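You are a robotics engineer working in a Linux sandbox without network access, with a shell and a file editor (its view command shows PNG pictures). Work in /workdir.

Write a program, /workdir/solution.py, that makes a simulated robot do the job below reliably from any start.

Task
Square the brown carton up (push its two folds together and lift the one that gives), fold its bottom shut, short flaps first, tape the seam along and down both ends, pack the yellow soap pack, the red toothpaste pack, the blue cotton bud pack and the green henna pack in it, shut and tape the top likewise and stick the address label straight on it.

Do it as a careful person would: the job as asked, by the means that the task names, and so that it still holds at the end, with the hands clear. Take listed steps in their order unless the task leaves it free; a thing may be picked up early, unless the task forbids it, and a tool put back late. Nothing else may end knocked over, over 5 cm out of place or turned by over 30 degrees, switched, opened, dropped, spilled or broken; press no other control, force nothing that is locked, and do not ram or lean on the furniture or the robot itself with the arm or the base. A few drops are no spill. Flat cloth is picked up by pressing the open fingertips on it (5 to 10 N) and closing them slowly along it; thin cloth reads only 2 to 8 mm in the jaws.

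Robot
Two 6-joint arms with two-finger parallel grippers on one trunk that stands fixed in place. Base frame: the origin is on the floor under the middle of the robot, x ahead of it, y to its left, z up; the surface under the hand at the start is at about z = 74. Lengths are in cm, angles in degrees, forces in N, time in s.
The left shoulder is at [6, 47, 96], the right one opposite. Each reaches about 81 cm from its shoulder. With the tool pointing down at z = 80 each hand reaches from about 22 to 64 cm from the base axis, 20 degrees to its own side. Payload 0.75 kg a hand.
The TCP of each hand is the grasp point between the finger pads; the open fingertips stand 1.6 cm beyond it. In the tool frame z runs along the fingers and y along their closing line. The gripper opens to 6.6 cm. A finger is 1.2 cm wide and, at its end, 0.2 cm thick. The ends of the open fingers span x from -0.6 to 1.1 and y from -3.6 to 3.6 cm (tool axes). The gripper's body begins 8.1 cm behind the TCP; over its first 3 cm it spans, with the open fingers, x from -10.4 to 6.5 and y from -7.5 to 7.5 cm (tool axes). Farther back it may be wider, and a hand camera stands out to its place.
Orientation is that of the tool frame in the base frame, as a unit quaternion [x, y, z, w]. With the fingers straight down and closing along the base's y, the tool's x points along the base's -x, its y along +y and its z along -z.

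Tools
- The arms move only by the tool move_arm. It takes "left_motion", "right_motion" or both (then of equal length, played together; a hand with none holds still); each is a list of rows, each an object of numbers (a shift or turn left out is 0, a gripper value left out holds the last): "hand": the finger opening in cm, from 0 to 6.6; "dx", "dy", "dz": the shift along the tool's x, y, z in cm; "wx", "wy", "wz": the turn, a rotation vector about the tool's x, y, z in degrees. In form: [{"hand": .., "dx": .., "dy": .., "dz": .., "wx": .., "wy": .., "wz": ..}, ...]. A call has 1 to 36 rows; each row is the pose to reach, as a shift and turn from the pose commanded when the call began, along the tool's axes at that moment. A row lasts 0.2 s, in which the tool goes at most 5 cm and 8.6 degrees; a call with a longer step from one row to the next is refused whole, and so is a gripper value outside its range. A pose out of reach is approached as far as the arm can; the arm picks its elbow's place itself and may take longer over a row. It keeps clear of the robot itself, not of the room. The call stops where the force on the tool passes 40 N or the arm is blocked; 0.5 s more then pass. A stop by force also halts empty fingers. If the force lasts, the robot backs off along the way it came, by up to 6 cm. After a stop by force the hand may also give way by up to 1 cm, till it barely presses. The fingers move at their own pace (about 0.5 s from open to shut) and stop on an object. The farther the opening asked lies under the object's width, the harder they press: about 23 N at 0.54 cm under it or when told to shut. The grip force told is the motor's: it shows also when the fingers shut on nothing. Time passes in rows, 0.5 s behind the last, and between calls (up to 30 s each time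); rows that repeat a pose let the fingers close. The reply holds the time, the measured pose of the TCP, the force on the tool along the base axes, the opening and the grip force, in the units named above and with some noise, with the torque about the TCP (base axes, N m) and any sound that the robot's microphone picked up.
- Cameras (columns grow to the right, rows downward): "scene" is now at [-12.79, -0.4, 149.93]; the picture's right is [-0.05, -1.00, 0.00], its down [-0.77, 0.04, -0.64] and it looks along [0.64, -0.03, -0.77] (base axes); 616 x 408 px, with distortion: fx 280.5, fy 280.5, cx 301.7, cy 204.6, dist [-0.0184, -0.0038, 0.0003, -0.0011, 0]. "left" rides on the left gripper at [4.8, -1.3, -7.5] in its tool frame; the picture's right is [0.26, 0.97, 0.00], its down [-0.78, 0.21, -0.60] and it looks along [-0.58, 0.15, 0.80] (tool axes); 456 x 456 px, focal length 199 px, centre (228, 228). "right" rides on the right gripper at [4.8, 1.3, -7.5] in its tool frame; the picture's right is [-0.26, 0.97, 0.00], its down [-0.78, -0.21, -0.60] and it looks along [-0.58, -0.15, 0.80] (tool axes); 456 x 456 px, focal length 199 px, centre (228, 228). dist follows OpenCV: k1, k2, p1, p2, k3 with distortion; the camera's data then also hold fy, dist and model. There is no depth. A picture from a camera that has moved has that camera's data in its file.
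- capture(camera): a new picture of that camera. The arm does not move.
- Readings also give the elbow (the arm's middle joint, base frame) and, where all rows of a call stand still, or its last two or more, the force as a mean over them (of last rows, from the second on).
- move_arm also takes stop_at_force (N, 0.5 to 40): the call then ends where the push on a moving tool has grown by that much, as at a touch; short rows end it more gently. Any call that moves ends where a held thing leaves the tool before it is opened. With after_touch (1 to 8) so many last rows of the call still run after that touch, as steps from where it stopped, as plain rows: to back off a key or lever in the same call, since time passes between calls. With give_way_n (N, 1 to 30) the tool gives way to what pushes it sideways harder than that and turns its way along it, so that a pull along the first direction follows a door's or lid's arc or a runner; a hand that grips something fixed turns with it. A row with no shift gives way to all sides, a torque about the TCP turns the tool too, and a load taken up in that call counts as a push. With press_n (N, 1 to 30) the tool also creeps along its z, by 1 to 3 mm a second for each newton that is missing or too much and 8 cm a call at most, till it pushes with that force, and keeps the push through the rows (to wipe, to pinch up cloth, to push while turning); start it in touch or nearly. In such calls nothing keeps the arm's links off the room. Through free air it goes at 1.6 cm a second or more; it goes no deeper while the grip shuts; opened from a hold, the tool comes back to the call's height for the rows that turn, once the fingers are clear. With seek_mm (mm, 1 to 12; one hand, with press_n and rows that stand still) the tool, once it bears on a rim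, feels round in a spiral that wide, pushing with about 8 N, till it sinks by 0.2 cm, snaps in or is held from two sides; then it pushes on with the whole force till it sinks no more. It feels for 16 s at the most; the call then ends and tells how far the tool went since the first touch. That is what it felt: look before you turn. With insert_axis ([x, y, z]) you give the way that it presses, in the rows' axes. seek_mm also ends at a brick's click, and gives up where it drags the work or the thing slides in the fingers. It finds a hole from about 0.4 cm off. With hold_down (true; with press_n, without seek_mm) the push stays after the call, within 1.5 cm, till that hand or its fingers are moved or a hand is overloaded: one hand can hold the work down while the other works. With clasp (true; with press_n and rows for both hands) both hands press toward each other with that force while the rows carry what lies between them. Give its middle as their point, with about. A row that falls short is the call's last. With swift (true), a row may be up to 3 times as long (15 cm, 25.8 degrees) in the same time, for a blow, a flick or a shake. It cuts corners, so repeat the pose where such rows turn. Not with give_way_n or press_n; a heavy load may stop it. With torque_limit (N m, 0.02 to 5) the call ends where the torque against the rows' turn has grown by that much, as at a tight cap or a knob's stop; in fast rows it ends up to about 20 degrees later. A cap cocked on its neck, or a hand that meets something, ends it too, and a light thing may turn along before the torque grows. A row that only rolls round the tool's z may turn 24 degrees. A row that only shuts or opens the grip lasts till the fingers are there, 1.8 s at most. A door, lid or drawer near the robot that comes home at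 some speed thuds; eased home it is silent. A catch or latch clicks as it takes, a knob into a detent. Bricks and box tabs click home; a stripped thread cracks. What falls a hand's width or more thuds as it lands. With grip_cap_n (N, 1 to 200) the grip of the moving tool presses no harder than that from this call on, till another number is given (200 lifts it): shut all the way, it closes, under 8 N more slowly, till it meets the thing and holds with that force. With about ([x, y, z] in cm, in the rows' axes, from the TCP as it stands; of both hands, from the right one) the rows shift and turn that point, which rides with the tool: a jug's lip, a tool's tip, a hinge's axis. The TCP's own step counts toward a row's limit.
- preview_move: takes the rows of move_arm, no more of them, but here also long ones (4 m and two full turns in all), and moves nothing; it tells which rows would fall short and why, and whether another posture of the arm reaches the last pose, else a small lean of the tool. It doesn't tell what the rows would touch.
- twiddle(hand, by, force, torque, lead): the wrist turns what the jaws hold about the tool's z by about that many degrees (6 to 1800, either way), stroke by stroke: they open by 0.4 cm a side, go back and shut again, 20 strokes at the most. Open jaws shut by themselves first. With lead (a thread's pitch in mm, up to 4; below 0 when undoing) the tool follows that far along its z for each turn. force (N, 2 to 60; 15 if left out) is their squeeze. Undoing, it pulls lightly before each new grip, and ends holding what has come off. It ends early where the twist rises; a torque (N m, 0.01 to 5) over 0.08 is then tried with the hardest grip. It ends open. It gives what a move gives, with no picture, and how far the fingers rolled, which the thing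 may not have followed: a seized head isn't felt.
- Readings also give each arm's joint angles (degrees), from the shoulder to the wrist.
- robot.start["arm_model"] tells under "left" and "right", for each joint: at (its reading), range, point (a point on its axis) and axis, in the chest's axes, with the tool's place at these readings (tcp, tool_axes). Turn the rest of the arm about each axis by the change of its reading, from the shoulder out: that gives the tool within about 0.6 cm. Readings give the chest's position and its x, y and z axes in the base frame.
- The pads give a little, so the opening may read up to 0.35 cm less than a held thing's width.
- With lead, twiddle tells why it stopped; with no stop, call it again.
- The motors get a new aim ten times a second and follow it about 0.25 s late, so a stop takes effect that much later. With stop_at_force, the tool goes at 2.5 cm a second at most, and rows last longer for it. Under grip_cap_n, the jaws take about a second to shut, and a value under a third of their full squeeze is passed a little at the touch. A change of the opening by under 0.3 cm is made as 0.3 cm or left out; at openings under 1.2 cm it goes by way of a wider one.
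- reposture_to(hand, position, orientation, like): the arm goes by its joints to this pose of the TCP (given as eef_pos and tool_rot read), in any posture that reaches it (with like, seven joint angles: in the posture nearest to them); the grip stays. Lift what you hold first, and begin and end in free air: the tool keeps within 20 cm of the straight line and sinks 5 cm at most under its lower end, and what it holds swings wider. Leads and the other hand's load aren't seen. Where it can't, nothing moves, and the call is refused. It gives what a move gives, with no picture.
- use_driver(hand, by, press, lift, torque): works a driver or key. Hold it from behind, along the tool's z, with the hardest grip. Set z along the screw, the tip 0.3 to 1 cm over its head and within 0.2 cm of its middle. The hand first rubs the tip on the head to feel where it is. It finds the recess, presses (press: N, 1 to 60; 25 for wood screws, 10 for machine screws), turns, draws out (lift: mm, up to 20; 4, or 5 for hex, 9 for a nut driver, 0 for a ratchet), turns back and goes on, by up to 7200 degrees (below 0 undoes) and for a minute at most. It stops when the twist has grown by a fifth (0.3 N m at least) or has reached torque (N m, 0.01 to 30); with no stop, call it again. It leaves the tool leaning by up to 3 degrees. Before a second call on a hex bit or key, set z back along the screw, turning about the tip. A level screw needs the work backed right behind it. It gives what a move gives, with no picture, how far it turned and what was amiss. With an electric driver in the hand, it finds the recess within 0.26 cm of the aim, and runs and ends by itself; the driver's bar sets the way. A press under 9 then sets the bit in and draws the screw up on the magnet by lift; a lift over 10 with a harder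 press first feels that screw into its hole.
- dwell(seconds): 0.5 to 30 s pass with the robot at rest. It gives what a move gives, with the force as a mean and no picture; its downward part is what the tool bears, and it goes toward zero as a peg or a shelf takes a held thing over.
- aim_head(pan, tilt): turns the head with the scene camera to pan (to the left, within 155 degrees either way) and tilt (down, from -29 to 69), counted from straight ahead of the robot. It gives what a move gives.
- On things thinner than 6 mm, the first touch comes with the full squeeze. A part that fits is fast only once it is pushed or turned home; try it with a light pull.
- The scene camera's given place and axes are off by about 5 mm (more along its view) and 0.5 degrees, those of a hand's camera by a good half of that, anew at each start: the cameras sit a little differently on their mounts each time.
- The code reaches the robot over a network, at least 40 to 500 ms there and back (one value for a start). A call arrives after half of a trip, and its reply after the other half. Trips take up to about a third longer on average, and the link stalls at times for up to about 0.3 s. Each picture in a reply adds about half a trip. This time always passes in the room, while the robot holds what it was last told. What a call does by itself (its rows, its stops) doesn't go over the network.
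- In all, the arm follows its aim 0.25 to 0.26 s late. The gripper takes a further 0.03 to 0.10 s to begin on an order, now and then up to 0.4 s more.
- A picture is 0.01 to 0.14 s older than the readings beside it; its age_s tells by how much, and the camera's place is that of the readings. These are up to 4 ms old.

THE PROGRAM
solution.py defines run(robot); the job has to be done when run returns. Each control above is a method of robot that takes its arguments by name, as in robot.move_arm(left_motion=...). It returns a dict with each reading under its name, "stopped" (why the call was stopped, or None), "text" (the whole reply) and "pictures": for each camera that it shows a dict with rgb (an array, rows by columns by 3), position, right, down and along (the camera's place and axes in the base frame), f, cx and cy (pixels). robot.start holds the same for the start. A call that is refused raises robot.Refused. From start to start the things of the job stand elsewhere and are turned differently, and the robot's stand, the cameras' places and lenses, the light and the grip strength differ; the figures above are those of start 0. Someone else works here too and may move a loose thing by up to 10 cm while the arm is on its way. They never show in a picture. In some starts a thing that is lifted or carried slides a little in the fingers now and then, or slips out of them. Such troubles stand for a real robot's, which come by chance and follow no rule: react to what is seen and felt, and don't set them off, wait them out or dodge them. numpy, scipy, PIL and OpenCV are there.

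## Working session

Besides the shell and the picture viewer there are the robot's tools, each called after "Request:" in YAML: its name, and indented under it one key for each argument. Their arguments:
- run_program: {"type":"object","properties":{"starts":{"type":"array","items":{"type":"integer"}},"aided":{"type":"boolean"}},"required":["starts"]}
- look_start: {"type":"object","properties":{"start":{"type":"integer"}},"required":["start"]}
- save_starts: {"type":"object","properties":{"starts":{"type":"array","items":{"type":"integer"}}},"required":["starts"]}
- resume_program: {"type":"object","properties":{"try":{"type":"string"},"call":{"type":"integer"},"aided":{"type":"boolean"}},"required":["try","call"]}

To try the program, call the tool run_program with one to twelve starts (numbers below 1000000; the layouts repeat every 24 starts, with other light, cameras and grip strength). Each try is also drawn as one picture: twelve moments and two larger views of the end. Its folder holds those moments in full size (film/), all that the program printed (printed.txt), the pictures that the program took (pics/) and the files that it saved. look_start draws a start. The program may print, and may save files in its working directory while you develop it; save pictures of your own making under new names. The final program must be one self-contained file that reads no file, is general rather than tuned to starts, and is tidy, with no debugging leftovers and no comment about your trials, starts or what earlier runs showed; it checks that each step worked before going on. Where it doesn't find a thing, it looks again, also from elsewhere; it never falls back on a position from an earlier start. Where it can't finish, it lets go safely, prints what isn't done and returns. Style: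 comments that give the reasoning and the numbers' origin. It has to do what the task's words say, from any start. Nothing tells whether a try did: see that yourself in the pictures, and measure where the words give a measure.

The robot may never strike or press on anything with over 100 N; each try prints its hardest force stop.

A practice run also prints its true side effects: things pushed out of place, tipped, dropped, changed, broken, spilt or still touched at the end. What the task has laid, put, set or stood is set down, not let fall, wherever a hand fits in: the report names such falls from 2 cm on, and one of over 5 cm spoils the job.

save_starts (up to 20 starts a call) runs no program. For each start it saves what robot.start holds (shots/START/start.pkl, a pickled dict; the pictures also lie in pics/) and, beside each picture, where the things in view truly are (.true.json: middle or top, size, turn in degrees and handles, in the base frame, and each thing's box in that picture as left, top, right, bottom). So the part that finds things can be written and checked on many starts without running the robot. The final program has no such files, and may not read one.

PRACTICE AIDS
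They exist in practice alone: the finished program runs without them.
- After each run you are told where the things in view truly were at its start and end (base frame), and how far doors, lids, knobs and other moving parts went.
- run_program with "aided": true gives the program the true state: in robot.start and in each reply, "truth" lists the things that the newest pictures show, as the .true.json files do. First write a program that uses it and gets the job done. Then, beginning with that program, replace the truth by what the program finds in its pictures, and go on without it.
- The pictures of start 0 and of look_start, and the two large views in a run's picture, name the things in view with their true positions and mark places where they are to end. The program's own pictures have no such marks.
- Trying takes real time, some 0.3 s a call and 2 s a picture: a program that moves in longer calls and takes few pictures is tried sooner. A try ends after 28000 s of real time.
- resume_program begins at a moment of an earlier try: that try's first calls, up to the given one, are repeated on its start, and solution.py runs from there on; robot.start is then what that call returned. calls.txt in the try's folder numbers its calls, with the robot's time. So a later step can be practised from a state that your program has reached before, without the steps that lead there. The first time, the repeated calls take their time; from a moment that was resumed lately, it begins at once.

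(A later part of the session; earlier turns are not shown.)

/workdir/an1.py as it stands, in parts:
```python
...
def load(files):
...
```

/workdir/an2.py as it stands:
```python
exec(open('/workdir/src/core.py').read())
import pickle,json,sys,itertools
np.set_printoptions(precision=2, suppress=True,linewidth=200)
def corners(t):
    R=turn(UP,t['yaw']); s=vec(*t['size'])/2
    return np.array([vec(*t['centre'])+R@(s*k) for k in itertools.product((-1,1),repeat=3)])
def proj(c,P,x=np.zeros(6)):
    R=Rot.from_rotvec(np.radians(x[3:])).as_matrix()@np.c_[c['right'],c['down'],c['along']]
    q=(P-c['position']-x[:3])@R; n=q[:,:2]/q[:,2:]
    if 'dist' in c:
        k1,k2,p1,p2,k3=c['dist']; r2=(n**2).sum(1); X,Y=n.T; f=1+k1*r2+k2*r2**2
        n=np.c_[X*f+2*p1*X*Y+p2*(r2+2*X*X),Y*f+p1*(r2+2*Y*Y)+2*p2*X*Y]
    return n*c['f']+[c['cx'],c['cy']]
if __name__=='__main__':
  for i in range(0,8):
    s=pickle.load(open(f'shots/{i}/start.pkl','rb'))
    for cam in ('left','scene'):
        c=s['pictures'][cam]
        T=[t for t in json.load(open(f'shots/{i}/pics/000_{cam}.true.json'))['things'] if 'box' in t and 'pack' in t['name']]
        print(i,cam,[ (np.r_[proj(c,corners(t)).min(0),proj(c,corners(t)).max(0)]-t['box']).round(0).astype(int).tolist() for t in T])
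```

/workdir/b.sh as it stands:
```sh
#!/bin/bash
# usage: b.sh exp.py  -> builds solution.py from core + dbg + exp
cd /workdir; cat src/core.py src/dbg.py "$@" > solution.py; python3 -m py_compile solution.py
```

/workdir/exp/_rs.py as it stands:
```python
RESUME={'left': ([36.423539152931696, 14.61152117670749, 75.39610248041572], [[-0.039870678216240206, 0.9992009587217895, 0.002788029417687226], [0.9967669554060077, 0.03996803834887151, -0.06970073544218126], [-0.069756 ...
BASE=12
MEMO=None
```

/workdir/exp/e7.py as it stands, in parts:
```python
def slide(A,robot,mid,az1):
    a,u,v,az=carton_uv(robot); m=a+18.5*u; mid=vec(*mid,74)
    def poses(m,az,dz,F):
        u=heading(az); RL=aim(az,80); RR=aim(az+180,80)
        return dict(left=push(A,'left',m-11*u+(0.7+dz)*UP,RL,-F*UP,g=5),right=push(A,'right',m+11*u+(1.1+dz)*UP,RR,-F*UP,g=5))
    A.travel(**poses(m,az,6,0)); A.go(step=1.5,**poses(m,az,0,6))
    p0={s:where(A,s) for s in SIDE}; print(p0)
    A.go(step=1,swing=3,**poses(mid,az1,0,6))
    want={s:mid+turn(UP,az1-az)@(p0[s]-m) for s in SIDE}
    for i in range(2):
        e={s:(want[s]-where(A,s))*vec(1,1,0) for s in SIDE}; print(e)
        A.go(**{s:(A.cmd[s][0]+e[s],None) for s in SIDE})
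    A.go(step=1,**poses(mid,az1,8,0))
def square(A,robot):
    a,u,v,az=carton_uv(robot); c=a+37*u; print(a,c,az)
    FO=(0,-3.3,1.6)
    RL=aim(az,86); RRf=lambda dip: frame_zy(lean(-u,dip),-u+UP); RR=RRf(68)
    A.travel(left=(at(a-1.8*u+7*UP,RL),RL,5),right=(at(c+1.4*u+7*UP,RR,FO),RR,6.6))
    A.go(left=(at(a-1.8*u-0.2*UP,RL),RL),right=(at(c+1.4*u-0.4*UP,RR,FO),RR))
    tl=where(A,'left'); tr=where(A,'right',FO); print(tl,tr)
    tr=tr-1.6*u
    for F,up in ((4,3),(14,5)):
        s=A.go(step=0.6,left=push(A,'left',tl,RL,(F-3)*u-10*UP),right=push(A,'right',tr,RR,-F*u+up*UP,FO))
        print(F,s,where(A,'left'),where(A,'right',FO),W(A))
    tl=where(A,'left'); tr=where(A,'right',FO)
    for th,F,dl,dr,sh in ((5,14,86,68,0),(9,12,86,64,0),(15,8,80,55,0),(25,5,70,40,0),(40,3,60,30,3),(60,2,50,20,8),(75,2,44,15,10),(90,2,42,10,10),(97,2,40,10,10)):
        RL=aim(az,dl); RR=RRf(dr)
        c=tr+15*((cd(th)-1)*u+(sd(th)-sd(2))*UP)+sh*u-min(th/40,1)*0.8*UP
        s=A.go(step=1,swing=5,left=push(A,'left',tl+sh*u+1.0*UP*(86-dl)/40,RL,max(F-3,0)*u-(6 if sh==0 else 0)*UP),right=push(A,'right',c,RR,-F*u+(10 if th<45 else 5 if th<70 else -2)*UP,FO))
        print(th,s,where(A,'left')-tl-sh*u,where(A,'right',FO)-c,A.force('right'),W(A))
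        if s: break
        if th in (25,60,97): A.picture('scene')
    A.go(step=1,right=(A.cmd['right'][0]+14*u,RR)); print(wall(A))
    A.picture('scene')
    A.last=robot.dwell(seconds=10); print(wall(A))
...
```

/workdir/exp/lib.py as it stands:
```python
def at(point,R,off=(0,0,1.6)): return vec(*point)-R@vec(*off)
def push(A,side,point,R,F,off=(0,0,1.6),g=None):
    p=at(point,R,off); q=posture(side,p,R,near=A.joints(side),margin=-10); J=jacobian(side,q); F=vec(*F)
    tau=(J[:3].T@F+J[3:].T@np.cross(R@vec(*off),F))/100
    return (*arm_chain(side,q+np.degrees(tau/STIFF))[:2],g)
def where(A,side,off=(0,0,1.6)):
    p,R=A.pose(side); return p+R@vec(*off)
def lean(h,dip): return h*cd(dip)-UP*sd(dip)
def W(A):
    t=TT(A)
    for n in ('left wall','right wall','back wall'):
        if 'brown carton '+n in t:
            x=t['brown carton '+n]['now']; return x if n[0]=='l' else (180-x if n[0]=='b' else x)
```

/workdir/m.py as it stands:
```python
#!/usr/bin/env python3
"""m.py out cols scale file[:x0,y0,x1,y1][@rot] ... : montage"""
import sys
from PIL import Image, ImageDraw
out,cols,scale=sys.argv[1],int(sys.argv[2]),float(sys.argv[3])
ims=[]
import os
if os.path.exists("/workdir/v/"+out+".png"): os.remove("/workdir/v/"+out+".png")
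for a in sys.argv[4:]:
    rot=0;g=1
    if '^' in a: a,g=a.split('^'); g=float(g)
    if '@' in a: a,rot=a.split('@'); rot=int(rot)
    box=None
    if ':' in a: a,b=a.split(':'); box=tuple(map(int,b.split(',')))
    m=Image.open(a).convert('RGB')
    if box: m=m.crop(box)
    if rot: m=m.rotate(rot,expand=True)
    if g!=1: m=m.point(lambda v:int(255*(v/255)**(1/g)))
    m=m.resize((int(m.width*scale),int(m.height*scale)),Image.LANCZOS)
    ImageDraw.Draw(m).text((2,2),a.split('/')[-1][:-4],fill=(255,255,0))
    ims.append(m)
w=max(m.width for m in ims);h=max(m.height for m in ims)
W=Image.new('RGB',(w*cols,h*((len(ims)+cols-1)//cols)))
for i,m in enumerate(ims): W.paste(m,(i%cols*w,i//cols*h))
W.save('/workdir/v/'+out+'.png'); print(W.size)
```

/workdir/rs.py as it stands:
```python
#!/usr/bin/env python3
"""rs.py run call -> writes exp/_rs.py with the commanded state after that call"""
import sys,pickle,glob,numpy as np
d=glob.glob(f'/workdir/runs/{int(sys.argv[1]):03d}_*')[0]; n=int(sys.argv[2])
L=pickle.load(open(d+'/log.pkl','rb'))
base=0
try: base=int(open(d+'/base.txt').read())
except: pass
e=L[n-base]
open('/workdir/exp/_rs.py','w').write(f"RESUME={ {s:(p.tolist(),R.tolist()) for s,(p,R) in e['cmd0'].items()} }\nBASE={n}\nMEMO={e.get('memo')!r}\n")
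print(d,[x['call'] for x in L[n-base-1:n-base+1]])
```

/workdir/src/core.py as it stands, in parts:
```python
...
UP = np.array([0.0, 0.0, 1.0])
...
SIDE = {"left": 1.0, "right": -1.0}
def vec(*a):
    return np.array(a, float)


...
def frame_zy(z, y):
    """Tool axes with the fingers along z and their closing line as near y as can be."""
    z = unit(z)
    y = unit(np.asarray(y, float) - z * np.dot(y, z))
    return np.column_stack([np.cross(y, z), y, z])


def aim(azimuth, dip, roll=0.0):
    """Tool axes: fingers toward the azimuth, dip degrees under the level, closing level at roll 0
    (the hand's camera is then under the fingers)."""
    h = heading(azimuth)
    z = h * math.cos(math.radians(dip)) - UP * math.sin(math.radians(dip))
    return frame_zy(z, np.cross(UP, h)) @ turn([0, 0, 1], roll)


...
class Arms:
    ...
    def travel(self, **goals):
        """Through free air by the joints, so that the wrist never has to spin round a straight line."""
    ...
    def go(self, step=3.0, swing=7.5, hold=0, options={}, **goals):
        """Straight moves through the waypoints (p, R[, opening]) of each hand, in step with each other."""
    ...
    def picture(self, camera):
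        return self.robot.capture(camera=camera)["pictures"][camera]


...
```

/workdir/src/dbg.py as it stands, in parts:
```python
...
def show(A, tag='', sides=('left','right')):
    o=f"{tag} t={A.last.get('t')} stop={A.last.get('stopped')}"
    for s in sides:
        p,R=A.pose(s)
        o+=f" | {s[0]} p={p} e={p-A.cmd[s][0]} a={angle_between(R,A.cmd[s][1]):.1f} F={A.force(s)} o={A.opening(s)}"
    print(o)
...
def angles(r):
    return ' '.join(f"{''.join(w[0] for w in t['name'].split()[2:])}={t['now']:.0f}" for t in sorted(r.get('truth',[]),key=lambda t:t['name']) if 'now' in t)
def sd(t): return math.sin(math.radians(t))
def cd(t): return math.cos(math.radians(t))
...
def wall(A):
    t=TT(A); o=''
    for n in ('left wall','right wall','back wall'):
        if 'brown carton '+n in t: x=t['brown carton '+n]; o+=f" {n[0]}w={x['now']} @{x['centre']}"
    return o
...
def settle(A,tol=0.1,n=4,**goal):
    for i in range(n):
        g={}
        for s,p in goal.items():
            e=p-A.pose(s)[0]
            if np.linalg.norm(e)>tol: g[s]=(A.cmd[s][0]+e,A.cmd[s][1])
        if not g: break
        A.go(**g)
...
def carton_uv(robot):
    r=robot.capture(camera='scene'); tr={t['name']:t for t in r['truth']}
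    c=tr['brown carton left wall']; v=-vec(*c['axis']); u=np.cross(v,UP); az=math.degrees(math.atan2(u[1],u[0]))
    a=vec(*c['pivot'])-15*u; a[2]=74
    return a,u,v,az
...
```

Request:
resume_program:
  try: "runs/019_start2"
  call: 12
  aided: true

```text
start 2: the program ran to its end; ended at 36 s after 12 calls; force stops 0; side effects: parcel right is still touched; goods board is still touched; parcel left is still touched; picture: runs/021_start2/film.png
truly, at the start (base frame, cm): brown carton middle [42.7, 1.5, 74.2], turned -90.0 degrees; yellow soap pack middle [35.3, 21.8, 76.4], turned 0.0 degrees; brown carton inside top [38.5, 1.5, 81.8], turned -90.0 degrees; red toothpaste pack middle [37.6, 30.8, 76.4], turned 0.0 degrees; blue cotton bud pack middle [52.8, 30.8, 76.6], turned 0.0 degrees; green henna pack middle [50.3, 21.8, 76.5], turned 0.0 degrees; address label middle [47.3, -48.0, 82.3], turned -90.0 degrees; beige parts board middle [43.8, 25.8, 74.4], turned -90.0 degrees; brown carton back bottom flap middle [34.1, -13.5, 75.1], turned to 0.0 degrees (shut 90.0, open 0.0); brown carton back wall middle [42.7, -13.5, 75.1], turned to 178.0 degrees (shut 90.0, open 0.0); brown carton front bottom flap middle [34.1, 1.5, 74.2], turned to 0.0 degrees (shut 90.0, open 0.0); brown carton left bottom flap middle [34.5, 5.0, 74.8], turned to 0.0 degrees (shut 90.0, open 0.0); brown carton left wall middle [42.7, 5.0, 74.8], turned to 2.0 degrees (shut 90.0, open 0.0); brown carton back top flap middle [51.4, -13.5, 75.1], turned to 0.0 degrees (shut 90.0, open 0.0); brown carton front top flap middle [51.4, 1.5, 74.2], turned to 0.0 degrees (shut 90.0, open 0.0); brown carton left top flap middle [51.0, 5.0, 74.8], turned to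 0.0 degrees (shut 90.0, open 0.0)
truly, at the end (base frame, cm): brown carton middle [37.0, 3.6, 74.9], turned -88.0 degrees; yellow soap pack middle [35.3, 21.9, 76.4], turned 0.0 degrees; brown carton inside top [32.8, 4.0, 82.6], turned -88.0 degrees; red toothpaste pack middle [37.6, 30.9, 76.4], turned 0.0 degrees; blue cotton bud pack middle [52.8, 30.8, 76.6], turned 0.0 degrees; green henna pack middle [50.3, 21.9, 76.5], turned 0.0 degrees; address label middle [47.3, -48.0, 82.3], turned -90.0 degrees; brown carton left wall middle [36.9, 7.1, 75.3], turned to 2.0 degrees (shut 90.0, open 0.0); brown carton back wall middle [37.5, -11.3, 76.8], turned to 178.0 degrees (shut 90.0, open 0.0); brown carton right bottom flap middle [29.3, -15.1, 76.4], turned to 0.0 degrees (shut 90.0, open 0.0); brown carton left top flap middle [45.2, 7.4, 75.3], turned to 0.0 degrees (shut 90.0, open 0.0); brown carton left bottom flap middle [28.7, 6.9, 75.3], turned to 0.0 degrees (shut 90.0, open 0.0); brown carton back bottom flap middle [28.8, -11.6, 76.8], turned to 0.0 degrees (shut 90.0, open 0.0); brown carton back top flap middle [46.1, -11.1, 76.8], turned to 0.0 degrees (shut 90.0, open 0.0); beige parts board middle [43.8, 25.9, 74.4], turned -90.0 degrees; brown carton front top flap middle [45.7, 3.8, 74.9], turned to 0.2 degrees (shut 90.0, open 0.0)
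truly, parts that move: brown carton back bottom flap turns from 90 (shut) to 0 (open) degrees: 0 at the start, 0 to 0 on the way, 0 at the end; brown carton back wall turns from 90 (shut) to 0 (open) degrees: 178 at the start, 178 to 178 on the way, 178 at the end; brown carton front bottom flap turns from 90 (shut) to 0 (open) degrees: 0 at the start, 0 to 0 on the way, 0 at the end; brown carton left bottom flap turns from 90 (shut) to 0 (open) degrees: 0 at the start, 0 to 0 on the way, 0 at the end; brown carton left wall turns from 90 (shut) to 0 (open) degrees: 2 at the start, 2 to 2 on the way, 2 at the end; brown carton back top flap turns from 90 (shut) to 0 (open) degrees: 0 at the start, 0 to 0 on the way, 0 at the end; brown carton front top flap turns from 90 (shut) to 0 (open) degrees: 0 at the start, 0 to 0.2 on the way, 0.2 at the end; brown carton left top flap turns from 90 (shut) to 0 (open) degrees: 0 at the start, 0 to 0 on the way, 0 at the end
6 None [36.8 14.6 74.2] [ 37.8 -22.5  74.4] [ 0.6 -1.4 -0.1] [-10.6 -14.8   3.6] 2.0 [37.1, 3.4, 74.2]
19 None [36.8 14.7 74.2] [ 37.7 -22.3  74.3] [ 2.5 -4.4 -0.7] [ -2.6 -29.2   4.7] 2.0 [37.1, 3.5, 74.2]
19 None [36.8 14.7 74.2] [ 37.7 -22.3  74.3] [ 2.3 -4.6 -1.1] [ -8.2 -31.5   1.4] 2.0 [37.1, 3.5, 74.2]
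19 None [36.8 14.7 74.2] [ 37.7 -22.3  74.3] [ 2.1 -4.7 -1.4] [ -4.5 -30.1  -2.8] 2.0 [37.1, 3.5, 74.2]
19 None [36.8 14.7 74.2] [ 37.5 -22.3  74.4] [ 2.  -4.7 -1.9] [  0.7 -25.7 -10.7] 2.0 [37.0, 3.5, 74.2]
19 None [36.8 14.7 74.2] [ 37.4 -22.3  74.6] [ 1.9 -4.7 -2.1] [  0.5 -24.4 -12.7] 2.0 [37.0, 3.5, 74.3]
19 None [36.8 14.8 74.2] [ 37.4 -22.2  75.7] [ 2.  -4.6 -2.1] [  0.9 -24.7 -10.9] 2.0 [37.0, 3.6, 74.6]
19 None [36.9 14.8 74.2] [ 37.4 -22.2  76.7] [ 2.  -4.6 -2.1] [  2.2 -25.6 -10. ] 2.0 [37.0, 3.6, 74.9]
```

```bash
cd /workdir && ls runs/021_start2/pics/*png runs/00[89]*/pics/*png runs/01[0-3]*/pics/*png | grep -v 000_ | grep -v scene; cat runs/013_start3/printed.txt; cat runs/012_start3/printed.txt | head -20;  python3 m.py b 3 1.2 $(ls runs/021_start2/pics/*_{left,right}.png | grep -v 000_ | sed 's/$/^1.5/') runs/006_start2/pics/0{03_left,04_right,07_left,10_left}.png^1.4
```

```text
runs/008_start3/pics/006_left.png
runs/008_start3/pics/007_right.png
runs/008_start3/pics/018_left.png
runs/008_start3/pics/019_right.png
runs/009_start3/pics/017_right.png
runs/009_start3/pics/018_left.png
runs/009_start3/pics/036_right.png
runs/009_start3/pics/037_left.png
runs/009_start3/pics/055_right.png
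runs/009_start3/pics/056_left.png
runs/011_start3/pics/010_right.png
runs/011_start3/pics/011_left.png
runs/011_start3/pics/023_right.png
runs/011_start3/pics/024_left.png
runs/011_start3/pics/039_right.png
runs/011_start3/pics/040_left.png
runs/012_start3/pics/011_right.png
runs/012_start3/pics/012_left.png
runs/012_start3/pics/018_right.png
runs/012_start3/pics/019_left.png
runs/021_start2/pics/030_left.png
runs/021_start2/pics/031_right.png
5 None [ 0.   0.1 -0. ] [ 0.1  0.1 -0.1] [  3.5 -18.1  -8.5]  lw=2.1 @[42.5, 10.2, 75.0] 
9 None [0.  0.1 0. ] [0.2 0.2 0.1] [  1.9 -17.3  -7.1]  lw=11.2 @[42.5, 10.4, 76.0]
15 None [0.2 0.1 0.1] [0.2 0.3 0.3] [ 1.1 -9.9 -7.5]  lw=17.6 @[42.5, 10.6, 76.9]
25 None [0.3 0.3 0.3] [0.1 0.5 0.3] [ 0.4 -6.3 -7.1]  lw=28.8 @[42.4, 11.3, 78.4]
40 None [0.4 0.5 0.6] [-0.2  0.7  0.4] [ 0.3 -3.4 -6.1]  lw=44.2 @[42.2, 12.6, 80.2]
60 stop [1.  0.1 2.1] [ 0.6 -0.9 -0.5] [6.6 1.5 3. ]  lw=60.6 @[42.4, 13.5, 82.7]
 lw=17.2 @[43.4, 9.5, 76.8] bw=162.8 @[47.1, -8.3, 79.0]
 lw=17.2 @[43.4, 9.5, 76.8] bw=162.8 @[47.1, -8.3, 79.0]
 lw=17.2 @[43.4, 9.5, 76.8] bw=162.8 @[47.1, -8.3, 79.0]
86 62 t=6.5 stop=None | l p=[41.9 17.9 76. ] e=[0.3 0.  0.6] a=0.4 F=[-0.2  0.2  4.9] o=5.0 | r p=[ 47.8 -22.9  75.9] e=[-0.4  0.5  0.7] a=0.7 F=[-9.9 -4.6 11.5] o=5.07
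3 3 None [-0.2  0.1 -0.3] [-0.6  0.6  0.1] [-4.7 -5.5  0.5]  lw=2.0 @[42.5, 9.9, 74.8] b
6 4 None [-0.1  0.1 -0.3] [-0.3  0.8  0.3] [-3.5 -8.8  0.5]  lw=2.0 @[42.4, 10.0, 74.9] 
9 5 None [-0.1  0.1 -0.3] [-0.2  0.8  0.3] [ 2.  -9.8 -0.4]  lw=2.0 @[42.4, 10.0, 74.9] 
12 5 None [-0.1  0.1 -0.3] [-0.2  0.8  0.3] [  4.7 -14.8  -2.2]  lw=2.0 @[42.4, 10.0, 74.9] 
15 5 None [-0.1  0.1 -0.3] [-0.3  0.8  0.3] [ -4.  -21.   -0.4]  lw=2.1 @[42.3, 10.0, 74.9] 
15 8 None [-0.1  0.1 -0.3] [-0.2  0.9  0.4] [ -7.1 -23.   -2.1]  lw=3.1 @[42.3, 10.0, 75.0] 
15 11 None [-0.1  0.1 -0.3] [-0.1  0.9  0.4] [ -2.7 -21.5  -3.9]  lw=3.4 @[42.3, 10.0, 75.0] 
15 14 None [-0.1  0.1 -0.3] [-0.1  0.9  0.5] [  1.4 -20.   -4. ]  lw=3.6 @[42.3, 10.0, 75.0] 
17 17 stop [-0.1  0.1 -0.3] [0.2 0.9 0.8] [-1.8 -0.8  0.2]  lw=2.0 @[42.3, 10.1, 74.8] 
(1641, 1094)
```

View /workdir/v/b.png

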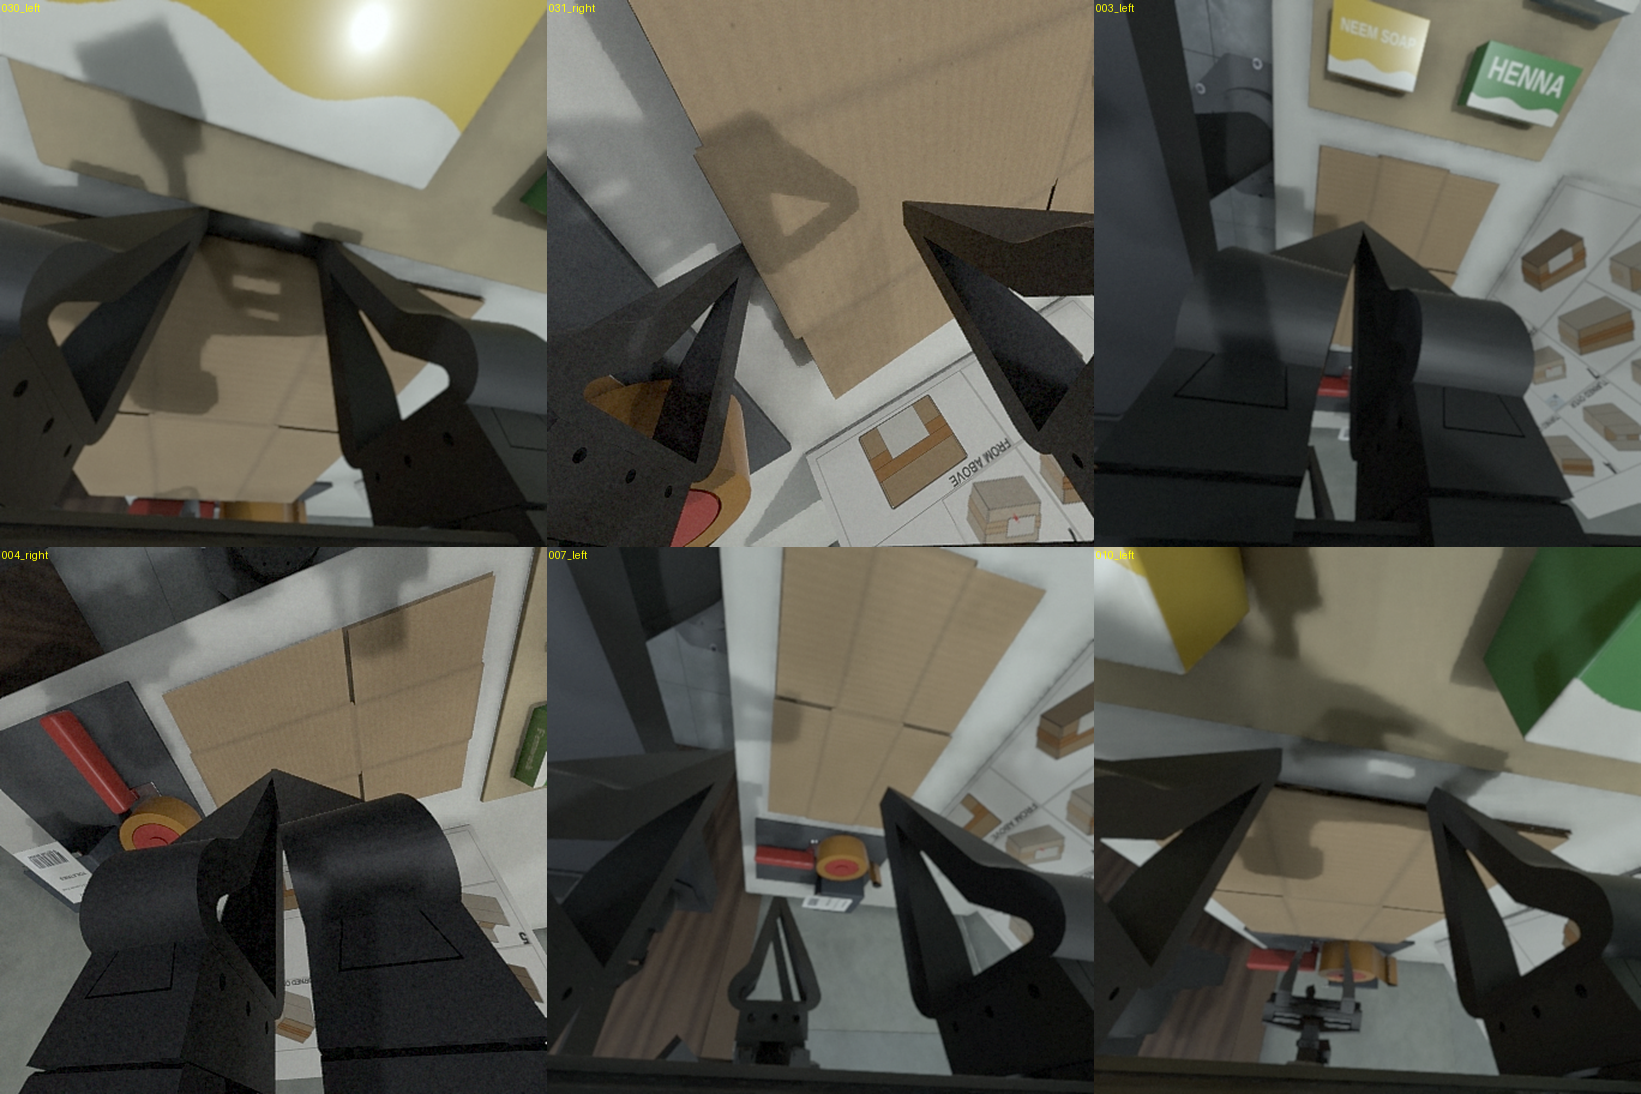

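```bash
cd /workdir
cat > exp/e9.py <<'E'
def exp(A,robot):
    for dl,kind,dr in ((68,'closed',72),(68,'edges',68),(74,'closed',66),(62,'closed',78),(68,'edges',60)):
        a,u,v,az=carton_uv(robot); c=a+37*u
        RL=aim(az,dl); RR=frame_zy(lean(-u,dr),-u+UP) if kind=='closed' else aim(az+180,dr)
        A.travel(left=(at(a-1.6*u+5*UP,RL),RL,5),right=(at(c+1.4*u+5*UP,RR),RR,0 if kind=='closed' else 5))
        A.go(left=(at(a-1.6*u-0.2*UP,RL),RL),right=(at(c+1.4*u-0.2*UP,RR),RR))
        tl=where(A,'left'); tr=where(A,'right'); o=f'{dl} {kind} {dr} {a} {tl} {tr} '
        tr=tr-2*u
        for F,up,z in ((4,2,0),(6,8,0.2),(6,10,0.7),(9,10,0.7),(12,10,0.7),(15,10,0.7),(15,10,1.3)):
            s=A.go(step=0.6,hold=1,left=push(A,'left',tl,RL,(F-3)*u-8*UP),right=push(A,'right',tr+z*UP,RR,-F*u+up*UP))
            o+=f"| {F} {where(A,'right')[2]-tr[2]:.1f} {W(A)} "
            if s or W(A)>6: break
        print(o)
        A.go(step=1,left=(at(tl,RL),RL),right=(at(tr+2*u,RR),RR))
        A.go(left=(at(tl+5*UP,RL),RL),right=(at(tr+2*u+5*UP,RR),RR))
        A.travel(left=((35,25,90),aim(-70,70)),right=((35,-30,90),aim(50,80)))
        slide(A,robot,(38,-6),-90)
E
python3 - <<'E'
s=open('/workdir/exp/e7.py').read()
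open('/workdir/exp/lib.py','a').write(s[:s.index('def square')].replace('; print(p0)','').replace('; print(e)',''))
E
python3 rs.py 19 9;./b.sh exp/_rs.py exp/lib.py exp/e9.py
```

```text
/workdir/runs/019_start2 ['move_arm', 'capture']
```

Request:
resume_program:
  try: "runs/019_start2"
  call: 9
  aided: true

```text
start 2: the program ran to its end; ended at 163 s after 100 calls; force stops 1, the hardest at 40 N; side effects: none; picture: runs/022_start2/film.png
truly, at the start (base frame, cm): brown carton middle [42.7, 1.5, 74.2], turned -90.0 degrees; yellow soap pack middle [35.3, 21.8, 76.4], turned 0.0 degrees; brown carton inside top [38.5, 1.5, 81.8], turned -90.0 degrees; red toothpaste pack middle [37.6, 30.8, 76.4], turned 0.0 degrees; blue cotton bud pack middle [52.8, 30.8, 76.6], turned 0.0 degrees; green henna pack middle [50.3, 21.8, 76.5], turned 0.0 degrees; address label middle [47.3, -48.0, 82.3], turned -90.0 degrees; beige parts board middle [43.8, 25.8, 74.4], turned -90.0 degrees; brown carton back bottom flap middle [34.1, -13.5, 75.1], turned to 0.0 degrees (shut 90.0, open 0.0); brown carton back wall middle [42.7, -13.5, 75.1], turned to 178.0 degrees (shut 90.0, open 0.0); brown carton front bottom flap middle [34.1, 1.5, 74.2], turned to 0.0 degrees (shut 90.0, open 0.0); brown carton left bottom flap middle [34.5, 5.0, 74.8], turned to 0.0 degrees (shut 90.0, open 0.0); brown carton left wall middle [42.7, 5.0, 74.8], turned to 2.0 degrees (shut 90.0, open 0.0); brown carton back top flap middle [51.4, -13.5, 75.1], turned to 0.0 degrees (shut 90.0, open 0.0); brown carton front top flap middle [51.4, 1.5, 74.2], turned to 0.0 degrees (shut 90.0, open 0.0); brown carton left top flap middle [51.0, 5.0, 74.8], turned to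 0.0 degrees (shut 90.0, open 0.0)
truly, at the end (base frame, cm): brown carton middle [38.1, 2.4, 74.2], turned -89.0 degrees; yellow soap pack middle [35.3, 21.8, 76.4], turned 0.0 degrees; brown carton inside top [33.9, 2.3, 81.8], turned -89.0 degrees; red toothpaste pack middle [37.6, 30.8, 76.4], turned 0.0 degrees; blue cotton bud pack middle [52.8, 30.8, 76.6], turned 0.0 degrees; green henna pack middle [50.3, 21.8, 76.5], turned 0.0 degrees; address label middle [47.3, -48.0, 82.3], turned -90.0 degrees; brown carton left wall middle [38.0, 5.9, 74.8], turned to 2.0 degrees (shut 90.0, open 0.0); brown carton back wall middle [38.5, -12.6, 75.1], turned to 178.0 degrees (shut 90.0, open 0.0); brown carton left bottom flap middle [29.8, 5.7, 74.8], turned to -0.1 degrees (shut 90.0, open 0.0); brown carton left top flap middle [46.3, 6.1, 74.8], turned to 0.0 degrees (shut 90.0, open 0.0); brown carton front bottom flap middle [29.5, 2.2, 74.2], turned to 0.3 degrees (shut 90.0, open 0.0); brown carton front top flap middle [46.8, 2.6, 74.2], turned to 0.2 degrees (shut 90.0, open 0.0); brown carton back bottom flap middle [29.9, -12.8, 75.1], turned to 0.0 degrees (shut 90.0, open 0.0); brown carton right top flap middle [46.8, -15.9, 74.4], turned to -0.0 degrees (shut 90.0, open 0.0); brown carton back top flap middle [47.1, -12.4, 75.1], turned to 0.0 degrees (shut 90.0, open 0.0)
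truly, parts that move: brown carton back bottom flap turns from 90 (shut) to 0 (open) degrees: 0 at the start, 0 to 0 on the way, 0 at the end; brown carton back wall turns from 90 (shut) to 0 (open) degrees: 178 at the start, 173.7 to 178 on the way, 178 at the end; brown carton front bottom flap turns from 90 (shut) to 0 (open) degrees: 0 at the start, 0 to 0.3 on the way, 0.3 at the end; brown carton left bottom flap turns from 90 (shut) to 0 (open) degrees: 0 at the start, -0.1 to 0 on the way, -0.1 at the end; brown carton left wall turns from 90 (shut) to 0 (open) degrees: 2 at the start, 2 to 6.3 on the way, 2 at the end; brown carton back top flap turns from 90 (shut) to 0 (open) degrees: 0 at the start, 0 to 0 on the way, 0 at the end; brown carton front top flap turns from 90 (shut) to 0 (open) degrees: 0 at the start, 0 to 0.2 on the way, 0.2 at the end; brown carton left top flap turns from 90 (shut) to 0 (open) degrees: 0 at the start, 0 to 0 on the way, 0 at the end
68 closed 72 [36.5 12.7 74. ] [36.8 14.2 74.7] [ 38.1 -25.3  74.4] | 4 0.4 2.0 | 6 0.5 2.0 | 6 0.7 2.0 | 9 0.9 3.9 | 12 0.9 4.0 | 15 0.9 4.2 | 15 1.4 6.3 
68 edges 68 [37.1 12.6 74. ] [37.5 14.3 74.7] [ 38.5 -24.6  75.3] | 4 0.2 2.0 | 6 0.5 2.0 | 6 1.3 2.0 | 9 1.3 2.0 | 12 1.4 2.0 | 15 1.5 2.0 | 15 2.1 2.0 
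74 closed 66 [38.2 13.5 74. ] [38.7 14.9 75.3] [ 37.4 -24.5  74.7] | 4 0.6 2.0 | 6 0.9 2.0 | 6 1.5 2.0 | 9 1.7 2.0 | 12 1.8 2.0 | 15 1.9 2.0 | 15 2.5 2.0 
62 closed 78 [37.1 12.4 74. ] [37.3 13.8 74.8] [ 38.7 -25.7  74.8] | 4 0.8 2.0 | 6 0.9 2.0 | 6 1.5 2.0 | 9 1.6 2.0 | 12 1.8 2.0 | 15 2.0 2.0 | 15 2.5 2.0 
68 edges 60 [38.2 13.3 74. ] [38.3 14.4 74.7] [ 39.3 -23.8  75.8] | 4 0.5 2.0 | 6 0.8 2.0 | 6 1.5 2.0 | 9 1.7 2.0 | 12 1.9 2.0 | 15 2.0 2.0 | 15 2.5 2.0
```

```bash
cd /workdir && cat > exp/e9.py <<'E'
def exp(A,robot):
    for dl,dr in ((68,72),(62,72),(74,72),(68,66),(68,78),(62,78),(74,66)):
        a,u,v,az=carton_uv(robot); c=a+37*u
        RL=frame_zy(lean(u,dl),-u-UP); RR=frame_zy(lean(-u,dr),-u+UP)
        A.travel(left=(at(a-1.3*u+5*UP,RL),RL,0),right=(at(c+1.4*u+5*UP,RR),RR,0))
        A.go(left=(at(a-1.3*u-0.4*UP,RL),RL),right=(at(c+1.4*u-0.4*UP,RR),RR))
        tl=where(A,'left'); tr=where(A,'right'); o=f'{dl} {dr} {a} {tl} {tr} '
        tr=tr-2.5*u
        for F,up,z in ((3,0,0),(6,8,0.2),(6,10,0.7),(9,10,0.7),(12,10,0.7),(15,10,0.7),(15,10,1.3),(15,10,2.0)):
            s=A.go(step=0.6,hold=1,left=push(A,'left',tl,RL,(F-3)*u-8*UP),right=push(A,'right',tr+z*UP,RR,-F*u+up*UP))
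            o+=f"| {F} {where(A,'right')[2]-tr[2]:.1f} {W(A)} "
            if s or W(A)>6: break
        print(o)
        A.go(step=1,left=(at(tl,RL),RL),right=(at(tr+2*u,RR),RR))
        A.go(left=(at(tl+5*UP,RL),RL),right=(at(tr+2*u+5*UP,RR),RR))
        A.travel(left=((35,25,90),aim(-70,70)),right=((35,-30,90),aim(50,80)))
        slide(A,robot,(38,-6),-90)
E
./b.sh exp/_rs.py exp/lib.py exp/e9.py
```

```text
(no output)
```

Request:
resume_program:
  try: "runs/019_start2"
  call: 9
  aided: true

```text
start 2: the program crashed; ended at 231 s after 140 calls; force stops 3, the hardest at 40 N; side effects: parcel right is still touched; parcel back bottom is still touched; parcel back is still touched; picture: runs/023_start2/film.png
truly, at the start (base frame, cm): brown carton middle [42.7, 1.5, 74.2], turned -90.0 degrees; yellow soap pack middle [35.3, 21.8, 76.4], turned 0.0 degrees; brown carton inside top [38.5, 1.5, 81.8], turned -90.0 degrees; red toothpaste pack middle [37.6, 30.8, 76.4], turned 0.0 degrees; blue cotton bud pack middle [52.8, 30.8, 76.6], turned 0.0 degrees; green henna pack middle [50.3, 21.8, 76.5], turned 0.0 degrees; address label middle [47.3, -48.0, 82.3], turned -90.0 degrees; beige parts board middle [43.8, 25.8, 74.4], turned -90.0 degrees; brown carton back bottom flap middle [34.1, -13.5, 75.1], turned to 0.0 degrees (shut 90.0, open 0.0); brown carton back wall middle [42.7, -13.5, 75.1], turned to 178.0 degrees (shut 90.0, open 0.0); brown carton front bottom flap middle [34.1, 1.5, 74.2], turned to 0.0 degrees (shut 90.0, open 0.0); brown carton left bottom flap middle [34.5, 5.0, 74.8], turned to 0.0 degrees (shut 90.0, open 0.0); brown carton left wall middle [42.7, 5.0, 74.8], turned to 2.0 degrees (shut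 90.0, open 0.0); brown carton back top flap middle [51.4, -13.5, 75.1], turned to 0.0 degrees (shut 90.0, open 0.0); brown carton front top flap middle [51.4, 1.5, 74.2], turned to 0.0 degrees (shut 90.0, open 0.0); brown carton left top flap middle [51.0, 5.0, 74.8], turned to 0.0 degrees (shut 90.0, open 0.0)
truly, at the end (base frame, cm): brown carton middle [26.1, -7.5, 77.4], turned -68.0 degrees; yellow soap pack middle [35.3, 21.8, 76.4], turned 0.0 degrees; brown carton inside top [19.1, -8.0, 82.7], turned -68.0 degrees; red toothpaste pack middle [37.6, 30.8, 76.4], turned 0.0 degrees; blue cotton bud pack middle [52.8, 30.8, 76.6], turned 0.0 degrees; green henna pack middle [50.3, 21.8, 76.5], turned 0.0 degrees; address label middle [47.3, -48.0, 82.3], turned -90.0 degrees; brown carton right wall middle [32.4, -23.2, 85.0], turned to 4.3 degrees (shut 90.0, open 0.0); brown carton right top flap middle [39.1, -19.2, 87.6], turned to -0.0 degrees (shut 90.0, open 0.0); brown carton back wall middle [30.7, -19.9, 84.5], turned to 175.7 degrees (shut 90.0, open 0.0); brown carton right bottom flap middle [25.6, -27.1, 82.4], turned to 0.2 degrees (shut 90.0, open 0.0); brown carton back top flap middle [37.7, -15.8, 87.2], turned to 0.4 degrees (shut 90.0, open 0.0); brown carton back bottom flap middle [23.6, -24.1, 81.7], turned to 0.2 degrees (shut 90.0, open 0.0); red tape gun middle [43.8, -34.1, 77.7], turned 0.0 degrees; beige parts board middle [43.8, 25.8, 74.4], turned -90.0 degrees; black parts board middle [43.8, -41.0, 74.4], turned -90.0 degrees
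truly, parts that move: brown carton back bottom flap turns from 90 (shut) to 0 (open) degrees: 0 at the start, 0 to 0.2 on the way, 0.2 at the end; brown carton back wall turns from 90 (shut) to 0 (open) degrees: 178 at the start, 170.7 to 178 on the way, 175.7 at the end; brown carton front bottom flap turns from 90 (shut) to 0 (open) degrees: 0 at the start, 0 to 0.3 on the way, 0.3 at the end; brown carton left bottom flap turns from 90 (shut) to 0 (open) degrees: 0 at the start, -0.1 to 0.1 on the way, -0.1 at the end; brown carton left wall turns from 90 (shut) to 0 (open) degrees: 2 at the start, 2 to 9.3 on the way, 2.5 at the end; brown carton back top flap turns from 90 (shut) to 0 (open) degrees: 0 at the start, 0 to 0.5 on the way, 0.4 at the end; brown carton front top flap turns from 90 (shut) to 0 (open) degrees: 0 at the start, 0 to 0.5 on the way, 0.5 at the end; brown carton left top flap turns from 90 (shut) to 0 (open) degrees: 0 at the start, -0.1 to 0.4 on the way, -0 at the end
68 72 [36.5 12.7 74. ] [36.8 13.9 74.3] [ 38.1 -25.3  74.2] | 3 0.2 2.0 | 6 0.4 2.0 | 6 0.7 2.0 | 9 0.8 2.0 | 12 0.9 2.0 | 15 0.9 2.0 | 15 1.2 2.0 | 15 2.1 2.0 
62 72 [38.1 12.5 74. ] [38.4 13.5 74.6] [ 38.1 -25.5  74.1] | 3 0.6 2.0 | 6 0.6 2.0 | 6 1.0 2.0 | 9 1.1 3.9 | 12 1.1 4.0 | 15 1.1 4.2 | 15 1.6 5.9 | 15 2.5 9.3 
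74 72 [38.4 13.2 74. ] [38.5 14.5 74.3] [ 39.  -24.7  74. ] | 3 0.0 2.0 | 6 0.1 2.0 | 6 0.4 2.0 | 9 0.5 2.0 | 12 0.5 2.0 | 15 0.5 2.0 | 15 0.9 2.0 | 15 1.7 2.0 
68 66 [36.8 12.3 74. ] [36.8 13.6 74.3] [ 38.3 -25.7  74.3] | 3 0.0 2.0 | 6 0.2 2.0 | 6 0.7 2.0 | 9 0.8 2.0 | 12 0.8 2.0 | 15 0.8 2.0 | 15 1.1 2.0 | 15 1.8 2.0 
68 78 [38.1 12.6 74. ] [38.2 13.8 74.3] [ 38.4 -25.3  74. ] | 3 -0.1 2.0 | 6 0.1 2.0 | 6 0.3 2.0 | 9 0.4 2.0 | 12 0.5 2.0 | 15 0.5 2.0 | 15 1.0 2.0 | 15 1.8 2.0 
62 78 [37.  12.3 74. ] [37.2 13.6 74.4] [ 38.5 -25.6  73.9] | 3 -0.0 2.0 | 6 0.1 2.0 | 6 0.4 2.0 | 9 0.5 2.0 | 12 0.6 4.4 | 15 0.6 4.6 | 15 1.1 6.3 
74 66 [36.5 12.2 74. ] [36.6 13.6 74.3] [ 38.8 -25.6  74.3] | 3 0.1 2.0 | 6 0.2 2.0 | 6 0.6 2.0 | 9 0.7 2.0 | 12 0.7 2.0 | 15 0.7 2.0 | 15 1.3 2.0 | 15 1.9 2.0 
Traceback (most recent call last):
  File "solution.py", line 238, in run
    try: exp(A,L)
         ~~~^^^^^
  File "solution.py", line 309, in exp
    slide(A,robot,(38,-6),-90)
    ~~~~~^^^^^^^^^^^^^^^^^^^^^
  File "solution.py", line 281, in slide
    a,u,v,az=carton_uv(robot); m=a+18.5*u; mid=vec(*mid,74)
             ~~~~~~~~~^^^^^^^
  File "solution.py", line 254, in carton_uv
    c=tr['brown carton left wall']; v=-vec(*c['axis']); u=np.cross(v,UP); az=math.degrees(math.atan2(u[1],u[0]))
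      ~~^^^^^^^^^^^^^^^^^^^^^^^^^^
KeyError: 'brown carton left wall'
```

```bash
cd /workdir && cat > rc.py <<'E'
#!/usr/bin/env python3
"""rc.py out pic.png z x0 x1 y0 y1 k [...]: top view rectification (x up, y left)"""
exec(open('/workdir/an2.py').read().split("if __name__")[0])
def rect(f,z,x0,x1,y0,y1,k,g=1.4):
    rgb=cv2.imread(f)[...,::-1]; c={a:np.array(b) for a,b in json.load(open(f[:-4]+'.json')).items()}
    Y,X=np.meshgrid(np.arange(y1,y0,-1/k),np.arange(x1,x0,-1/k))
    uv=proj(c,np.c_[X.ravel(),Y.ravel(),0*X.ravel()+z]).astype(np.float32).reshape(*X.shape,2)
    im=cv2.remap(np.ascontiguousarray(rgb),uv[...,0],uv[...,1],cv2.INTER_CUBIC)
    im=(255*(im/255.)**(1/g)).astype(np.uint8)
    for x in range(math.ceil(x0),int(x1)+1):
        for y in range(math.ceil(y0),int(y1)+1):
            if k>=15 or (x%5==0 and y%5==0): cv2.circle(im,(int((y1-y)*k),int((x1-x)*k)),2 if x%5==0 and y%5==0 else 0,(0,255,0) if x%5==0 and y%5==0 else (0,255,255),-1)
    return im
if __name__=='__main__':
    a=sys.argv[2:]; ims=[rect(a[i],*map(float,a[i+1:i+7])) for i in range(0,len(a),7)]
    h=max(m.shape[0] for m in ims)
    cv2.imwrite('/workdir/v/'+sys.argv[1]+'.png',np.hstack([np.pad(m,((0,h-m.shape[0]),(0,4),(0,0))) for m in ims])[...,::-1])
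E
python3 rc.py a runs/006_start2/pics/007_left.png 74.6 28 58 -6 17 28 runs/006_start2/pics/010_left.png 74.6 28 58 6 17 28 runs/006_start2/pics/004_right.png 74.6 28 58 -6 17 28
```

```text
(no output)
```

View /workdir/v/a.png

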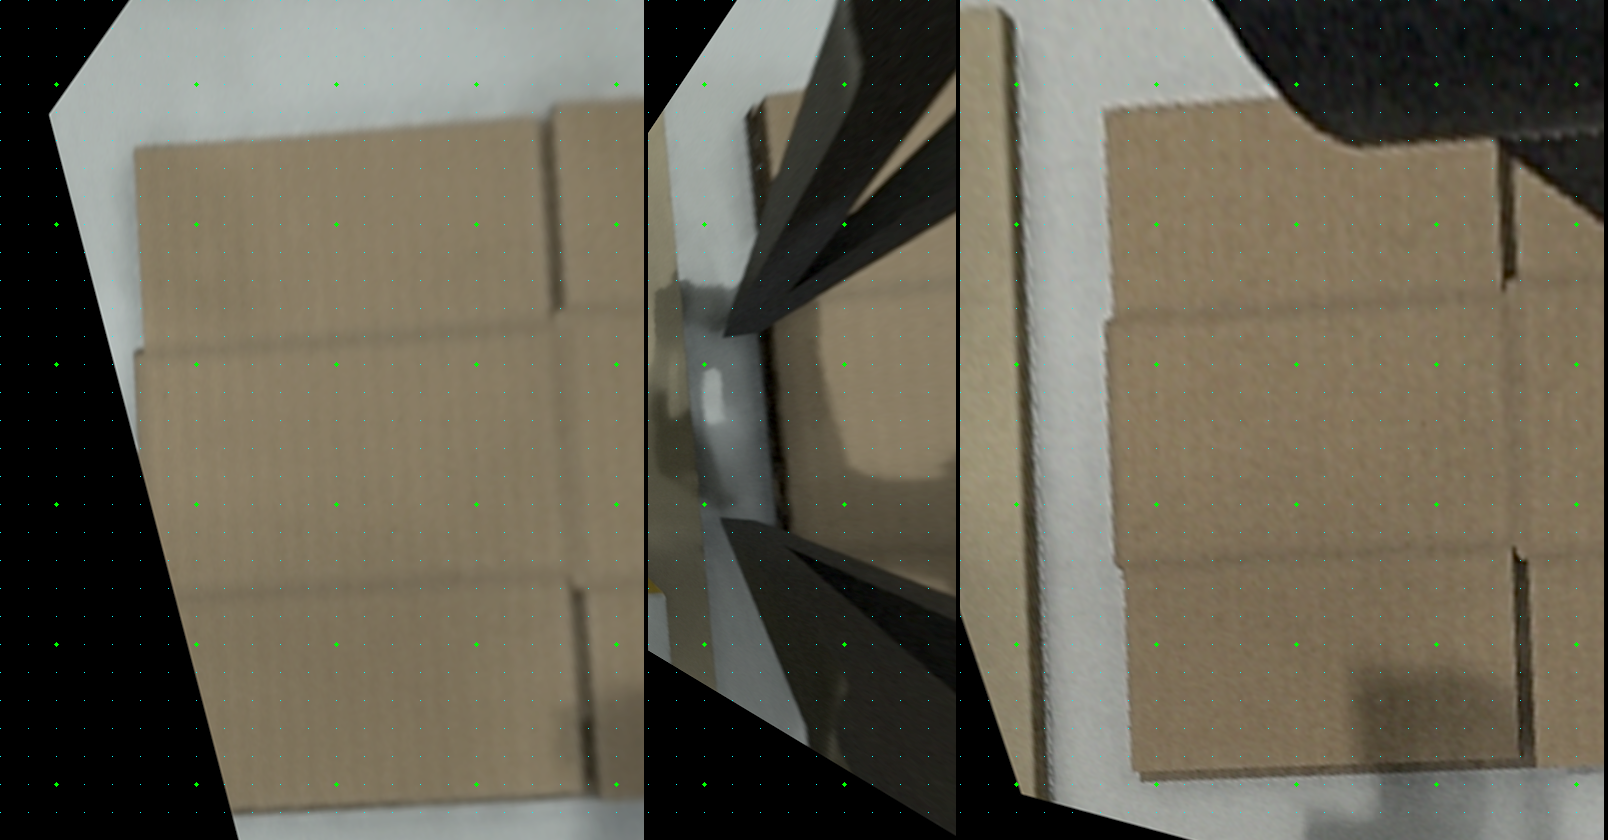

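```bash
cd /workdir
cat >> exp/lib.py <<'E'
def square(A,robot):
    a,u,v,az=carton_uv(robot); c=a+37*u
    RLf=lambda d:frame_zy(lean(u,d),-u-UP); RRf=lambda d:frame_zy(lean(-u,d),-u+UP)
    RL=RLf(61); RR=RRf(76)
    A.travel(left=(at(a-1.3*u+5*UP,RL),RL,0),right=(at(c+1.4*u+5*UP,RR),RR,0))
    A.go(left=(at(a-1.3*u-0.4*UP,RL),RL),right=(at(c+1.4*u-0.4*UP,RR),RR))
    tl=where(A,'left'); tr=where(A,'right'); print(a,tl,tr)
    tr=tr-2.5*u
    A.go(step=0.6,left=[push(A,'left',tl,RL,F*u-8*UP) for F in (0,12)],right=[push(A,'right',tr,RR,-F*u+up*UP) for F,up in ((3,0),(15,8))])
    tl=where(A,'left'); tr=where(A,'right')
    for th,F,dl,dr,sh in ((6,15,61,76,0),(10,14,61,74,0),(16,9,61,72,0),(25,6,61,70,0),(40,4,61,70,0),(60,3,61,70,4),(75,3,54,70,8),(90,3,46,70,8),(97,3,45,70,8)):
        RL=RLf(dl); RR=RRf(dr)
        c=tr+15*((cd(th)-1)*u+(sd(th)-sd(2))*UP)+sh*u-min(max(th-25,0)/35,1)*1.5*UP
        s=A.go(step=1,swing=5,left=push(A,'left',tl+sh*u+(0.6*UP if sh else 0),RL,max(F-3,0)*u-(6 if sh==0 else 0)*UP+(5*u if sh else 0)),right=push(A,'right',c,RR,-F*u+(10 if th<45 else 5 if th<70 else -2)*UP))
        print(th,s,where(A,'left')-tl-sh*u,where(A,'right')-c,W(A))
        if s: break
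    A.picture('scene')
    A.go(step=1,right=(A.cmd['right'][0]+10*u+3*UP,RR),left=(A.cmd['left'][0]-3*u+3*UP,RL)); print(wall(A))
def carton_state(A,robot):
    """centre, axes (u,v,n), theta from truth"""
    r=robot.capture(camera='scene'); T={t['name'][13:]:t for t in r['truth'] if t['name'].startswith('brown carton ')}
    P=[];Q=[]
    th=next((180-T[n]['now'] if n[0]=='b' else T[n]['now']) for n in ('left wall','right wall','back wall','x') if n in T or n=='x')
    w=vec(cd(th),0,sd(th)); U=vec(1,0,0); V=vec(0,1,0)
    for n,t in T.items():
        k=n.split()
        if k[-1]!='flap': continue
        m={'left':-11*U,'right':11*U,'front':-7.5*w,'back':7.5*w}[k[0]]; e=(4.8 if k[0] in('front','back') else 4.42)*(1 if k[1]=='top' else -1)
        out={'left':vec(-sd(th),0,cd(th)),'right':vec(sd(th),0,-cd(th)),'front':vec(0,0,-1),'back':vec(0,0,1)}[k[0]]
        ax=np.cross(V*np.sign(e),-out)
        p=m+e*V+0.175*out
        P+=[p+5*ax,p-5*ax]; Q+=[vec(*t['pivot'])+5*vec(*t['axis']),vec(*t['pivot'])-5*vec(*t['axis'])]
    P=np.array(P);Q=np.array(Q); R,res=Rot.align_vectors(Q-Q.mean(0),P-P.mean(0)); R=R.as_matrix()
    c=Q.mean(0)-R@P.mean(0); print('carton',c,'u',R[:,0].round(2).tolist(),'v',R[:,1].round(2).tolist(),th,f'res {res:.1f}',angles(r))
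    return c,R,th
def pinch_pose(c,M,th,side,s=6.5,psi=35,depth=1.5):
    u,v,n=M.T; w=cd(th)*u+sd(th)*n; z=cd(psi)*v-sd(psi)*w; x=-cd(psi)*w-sd(psi)*v
    return c-SIDE[side]*11.2*u+(s-7.5)*w-(11.6-depth)*v, np.c_[x,np.cross(z,x),z]
E
cat > exp/e10.py <<'E'
def exp(A,robot):
    square(A,robot)
    A.travel(left=((30,20,98),aim(-30,60)),right=((30,-28,98),aim(20,60)))
    c,M,th=carton_state(A,robot)
    g={s:pinch_pose(c,M,th,s) for s in SIDE}
    A.travel(**{s:(p-6*R[:,2],R,5) for s,(p,R) in g.items()}); show(A)
    A.go(step=1.5,**g); settle(A,0.3,2,**{s:g[s][0] for s in g}); show(A)
    A.go(hold=3,**{s:(None,None,0) for s in SIDE}); show(A); carton_state(A,robot)
E
python3 rs.py 19 9;./b.sh exp/_rs.py exp/lib.py exp/e10.py
```

```text
/workdir/runs/019_start2 ['move_arm', 'capture']
```

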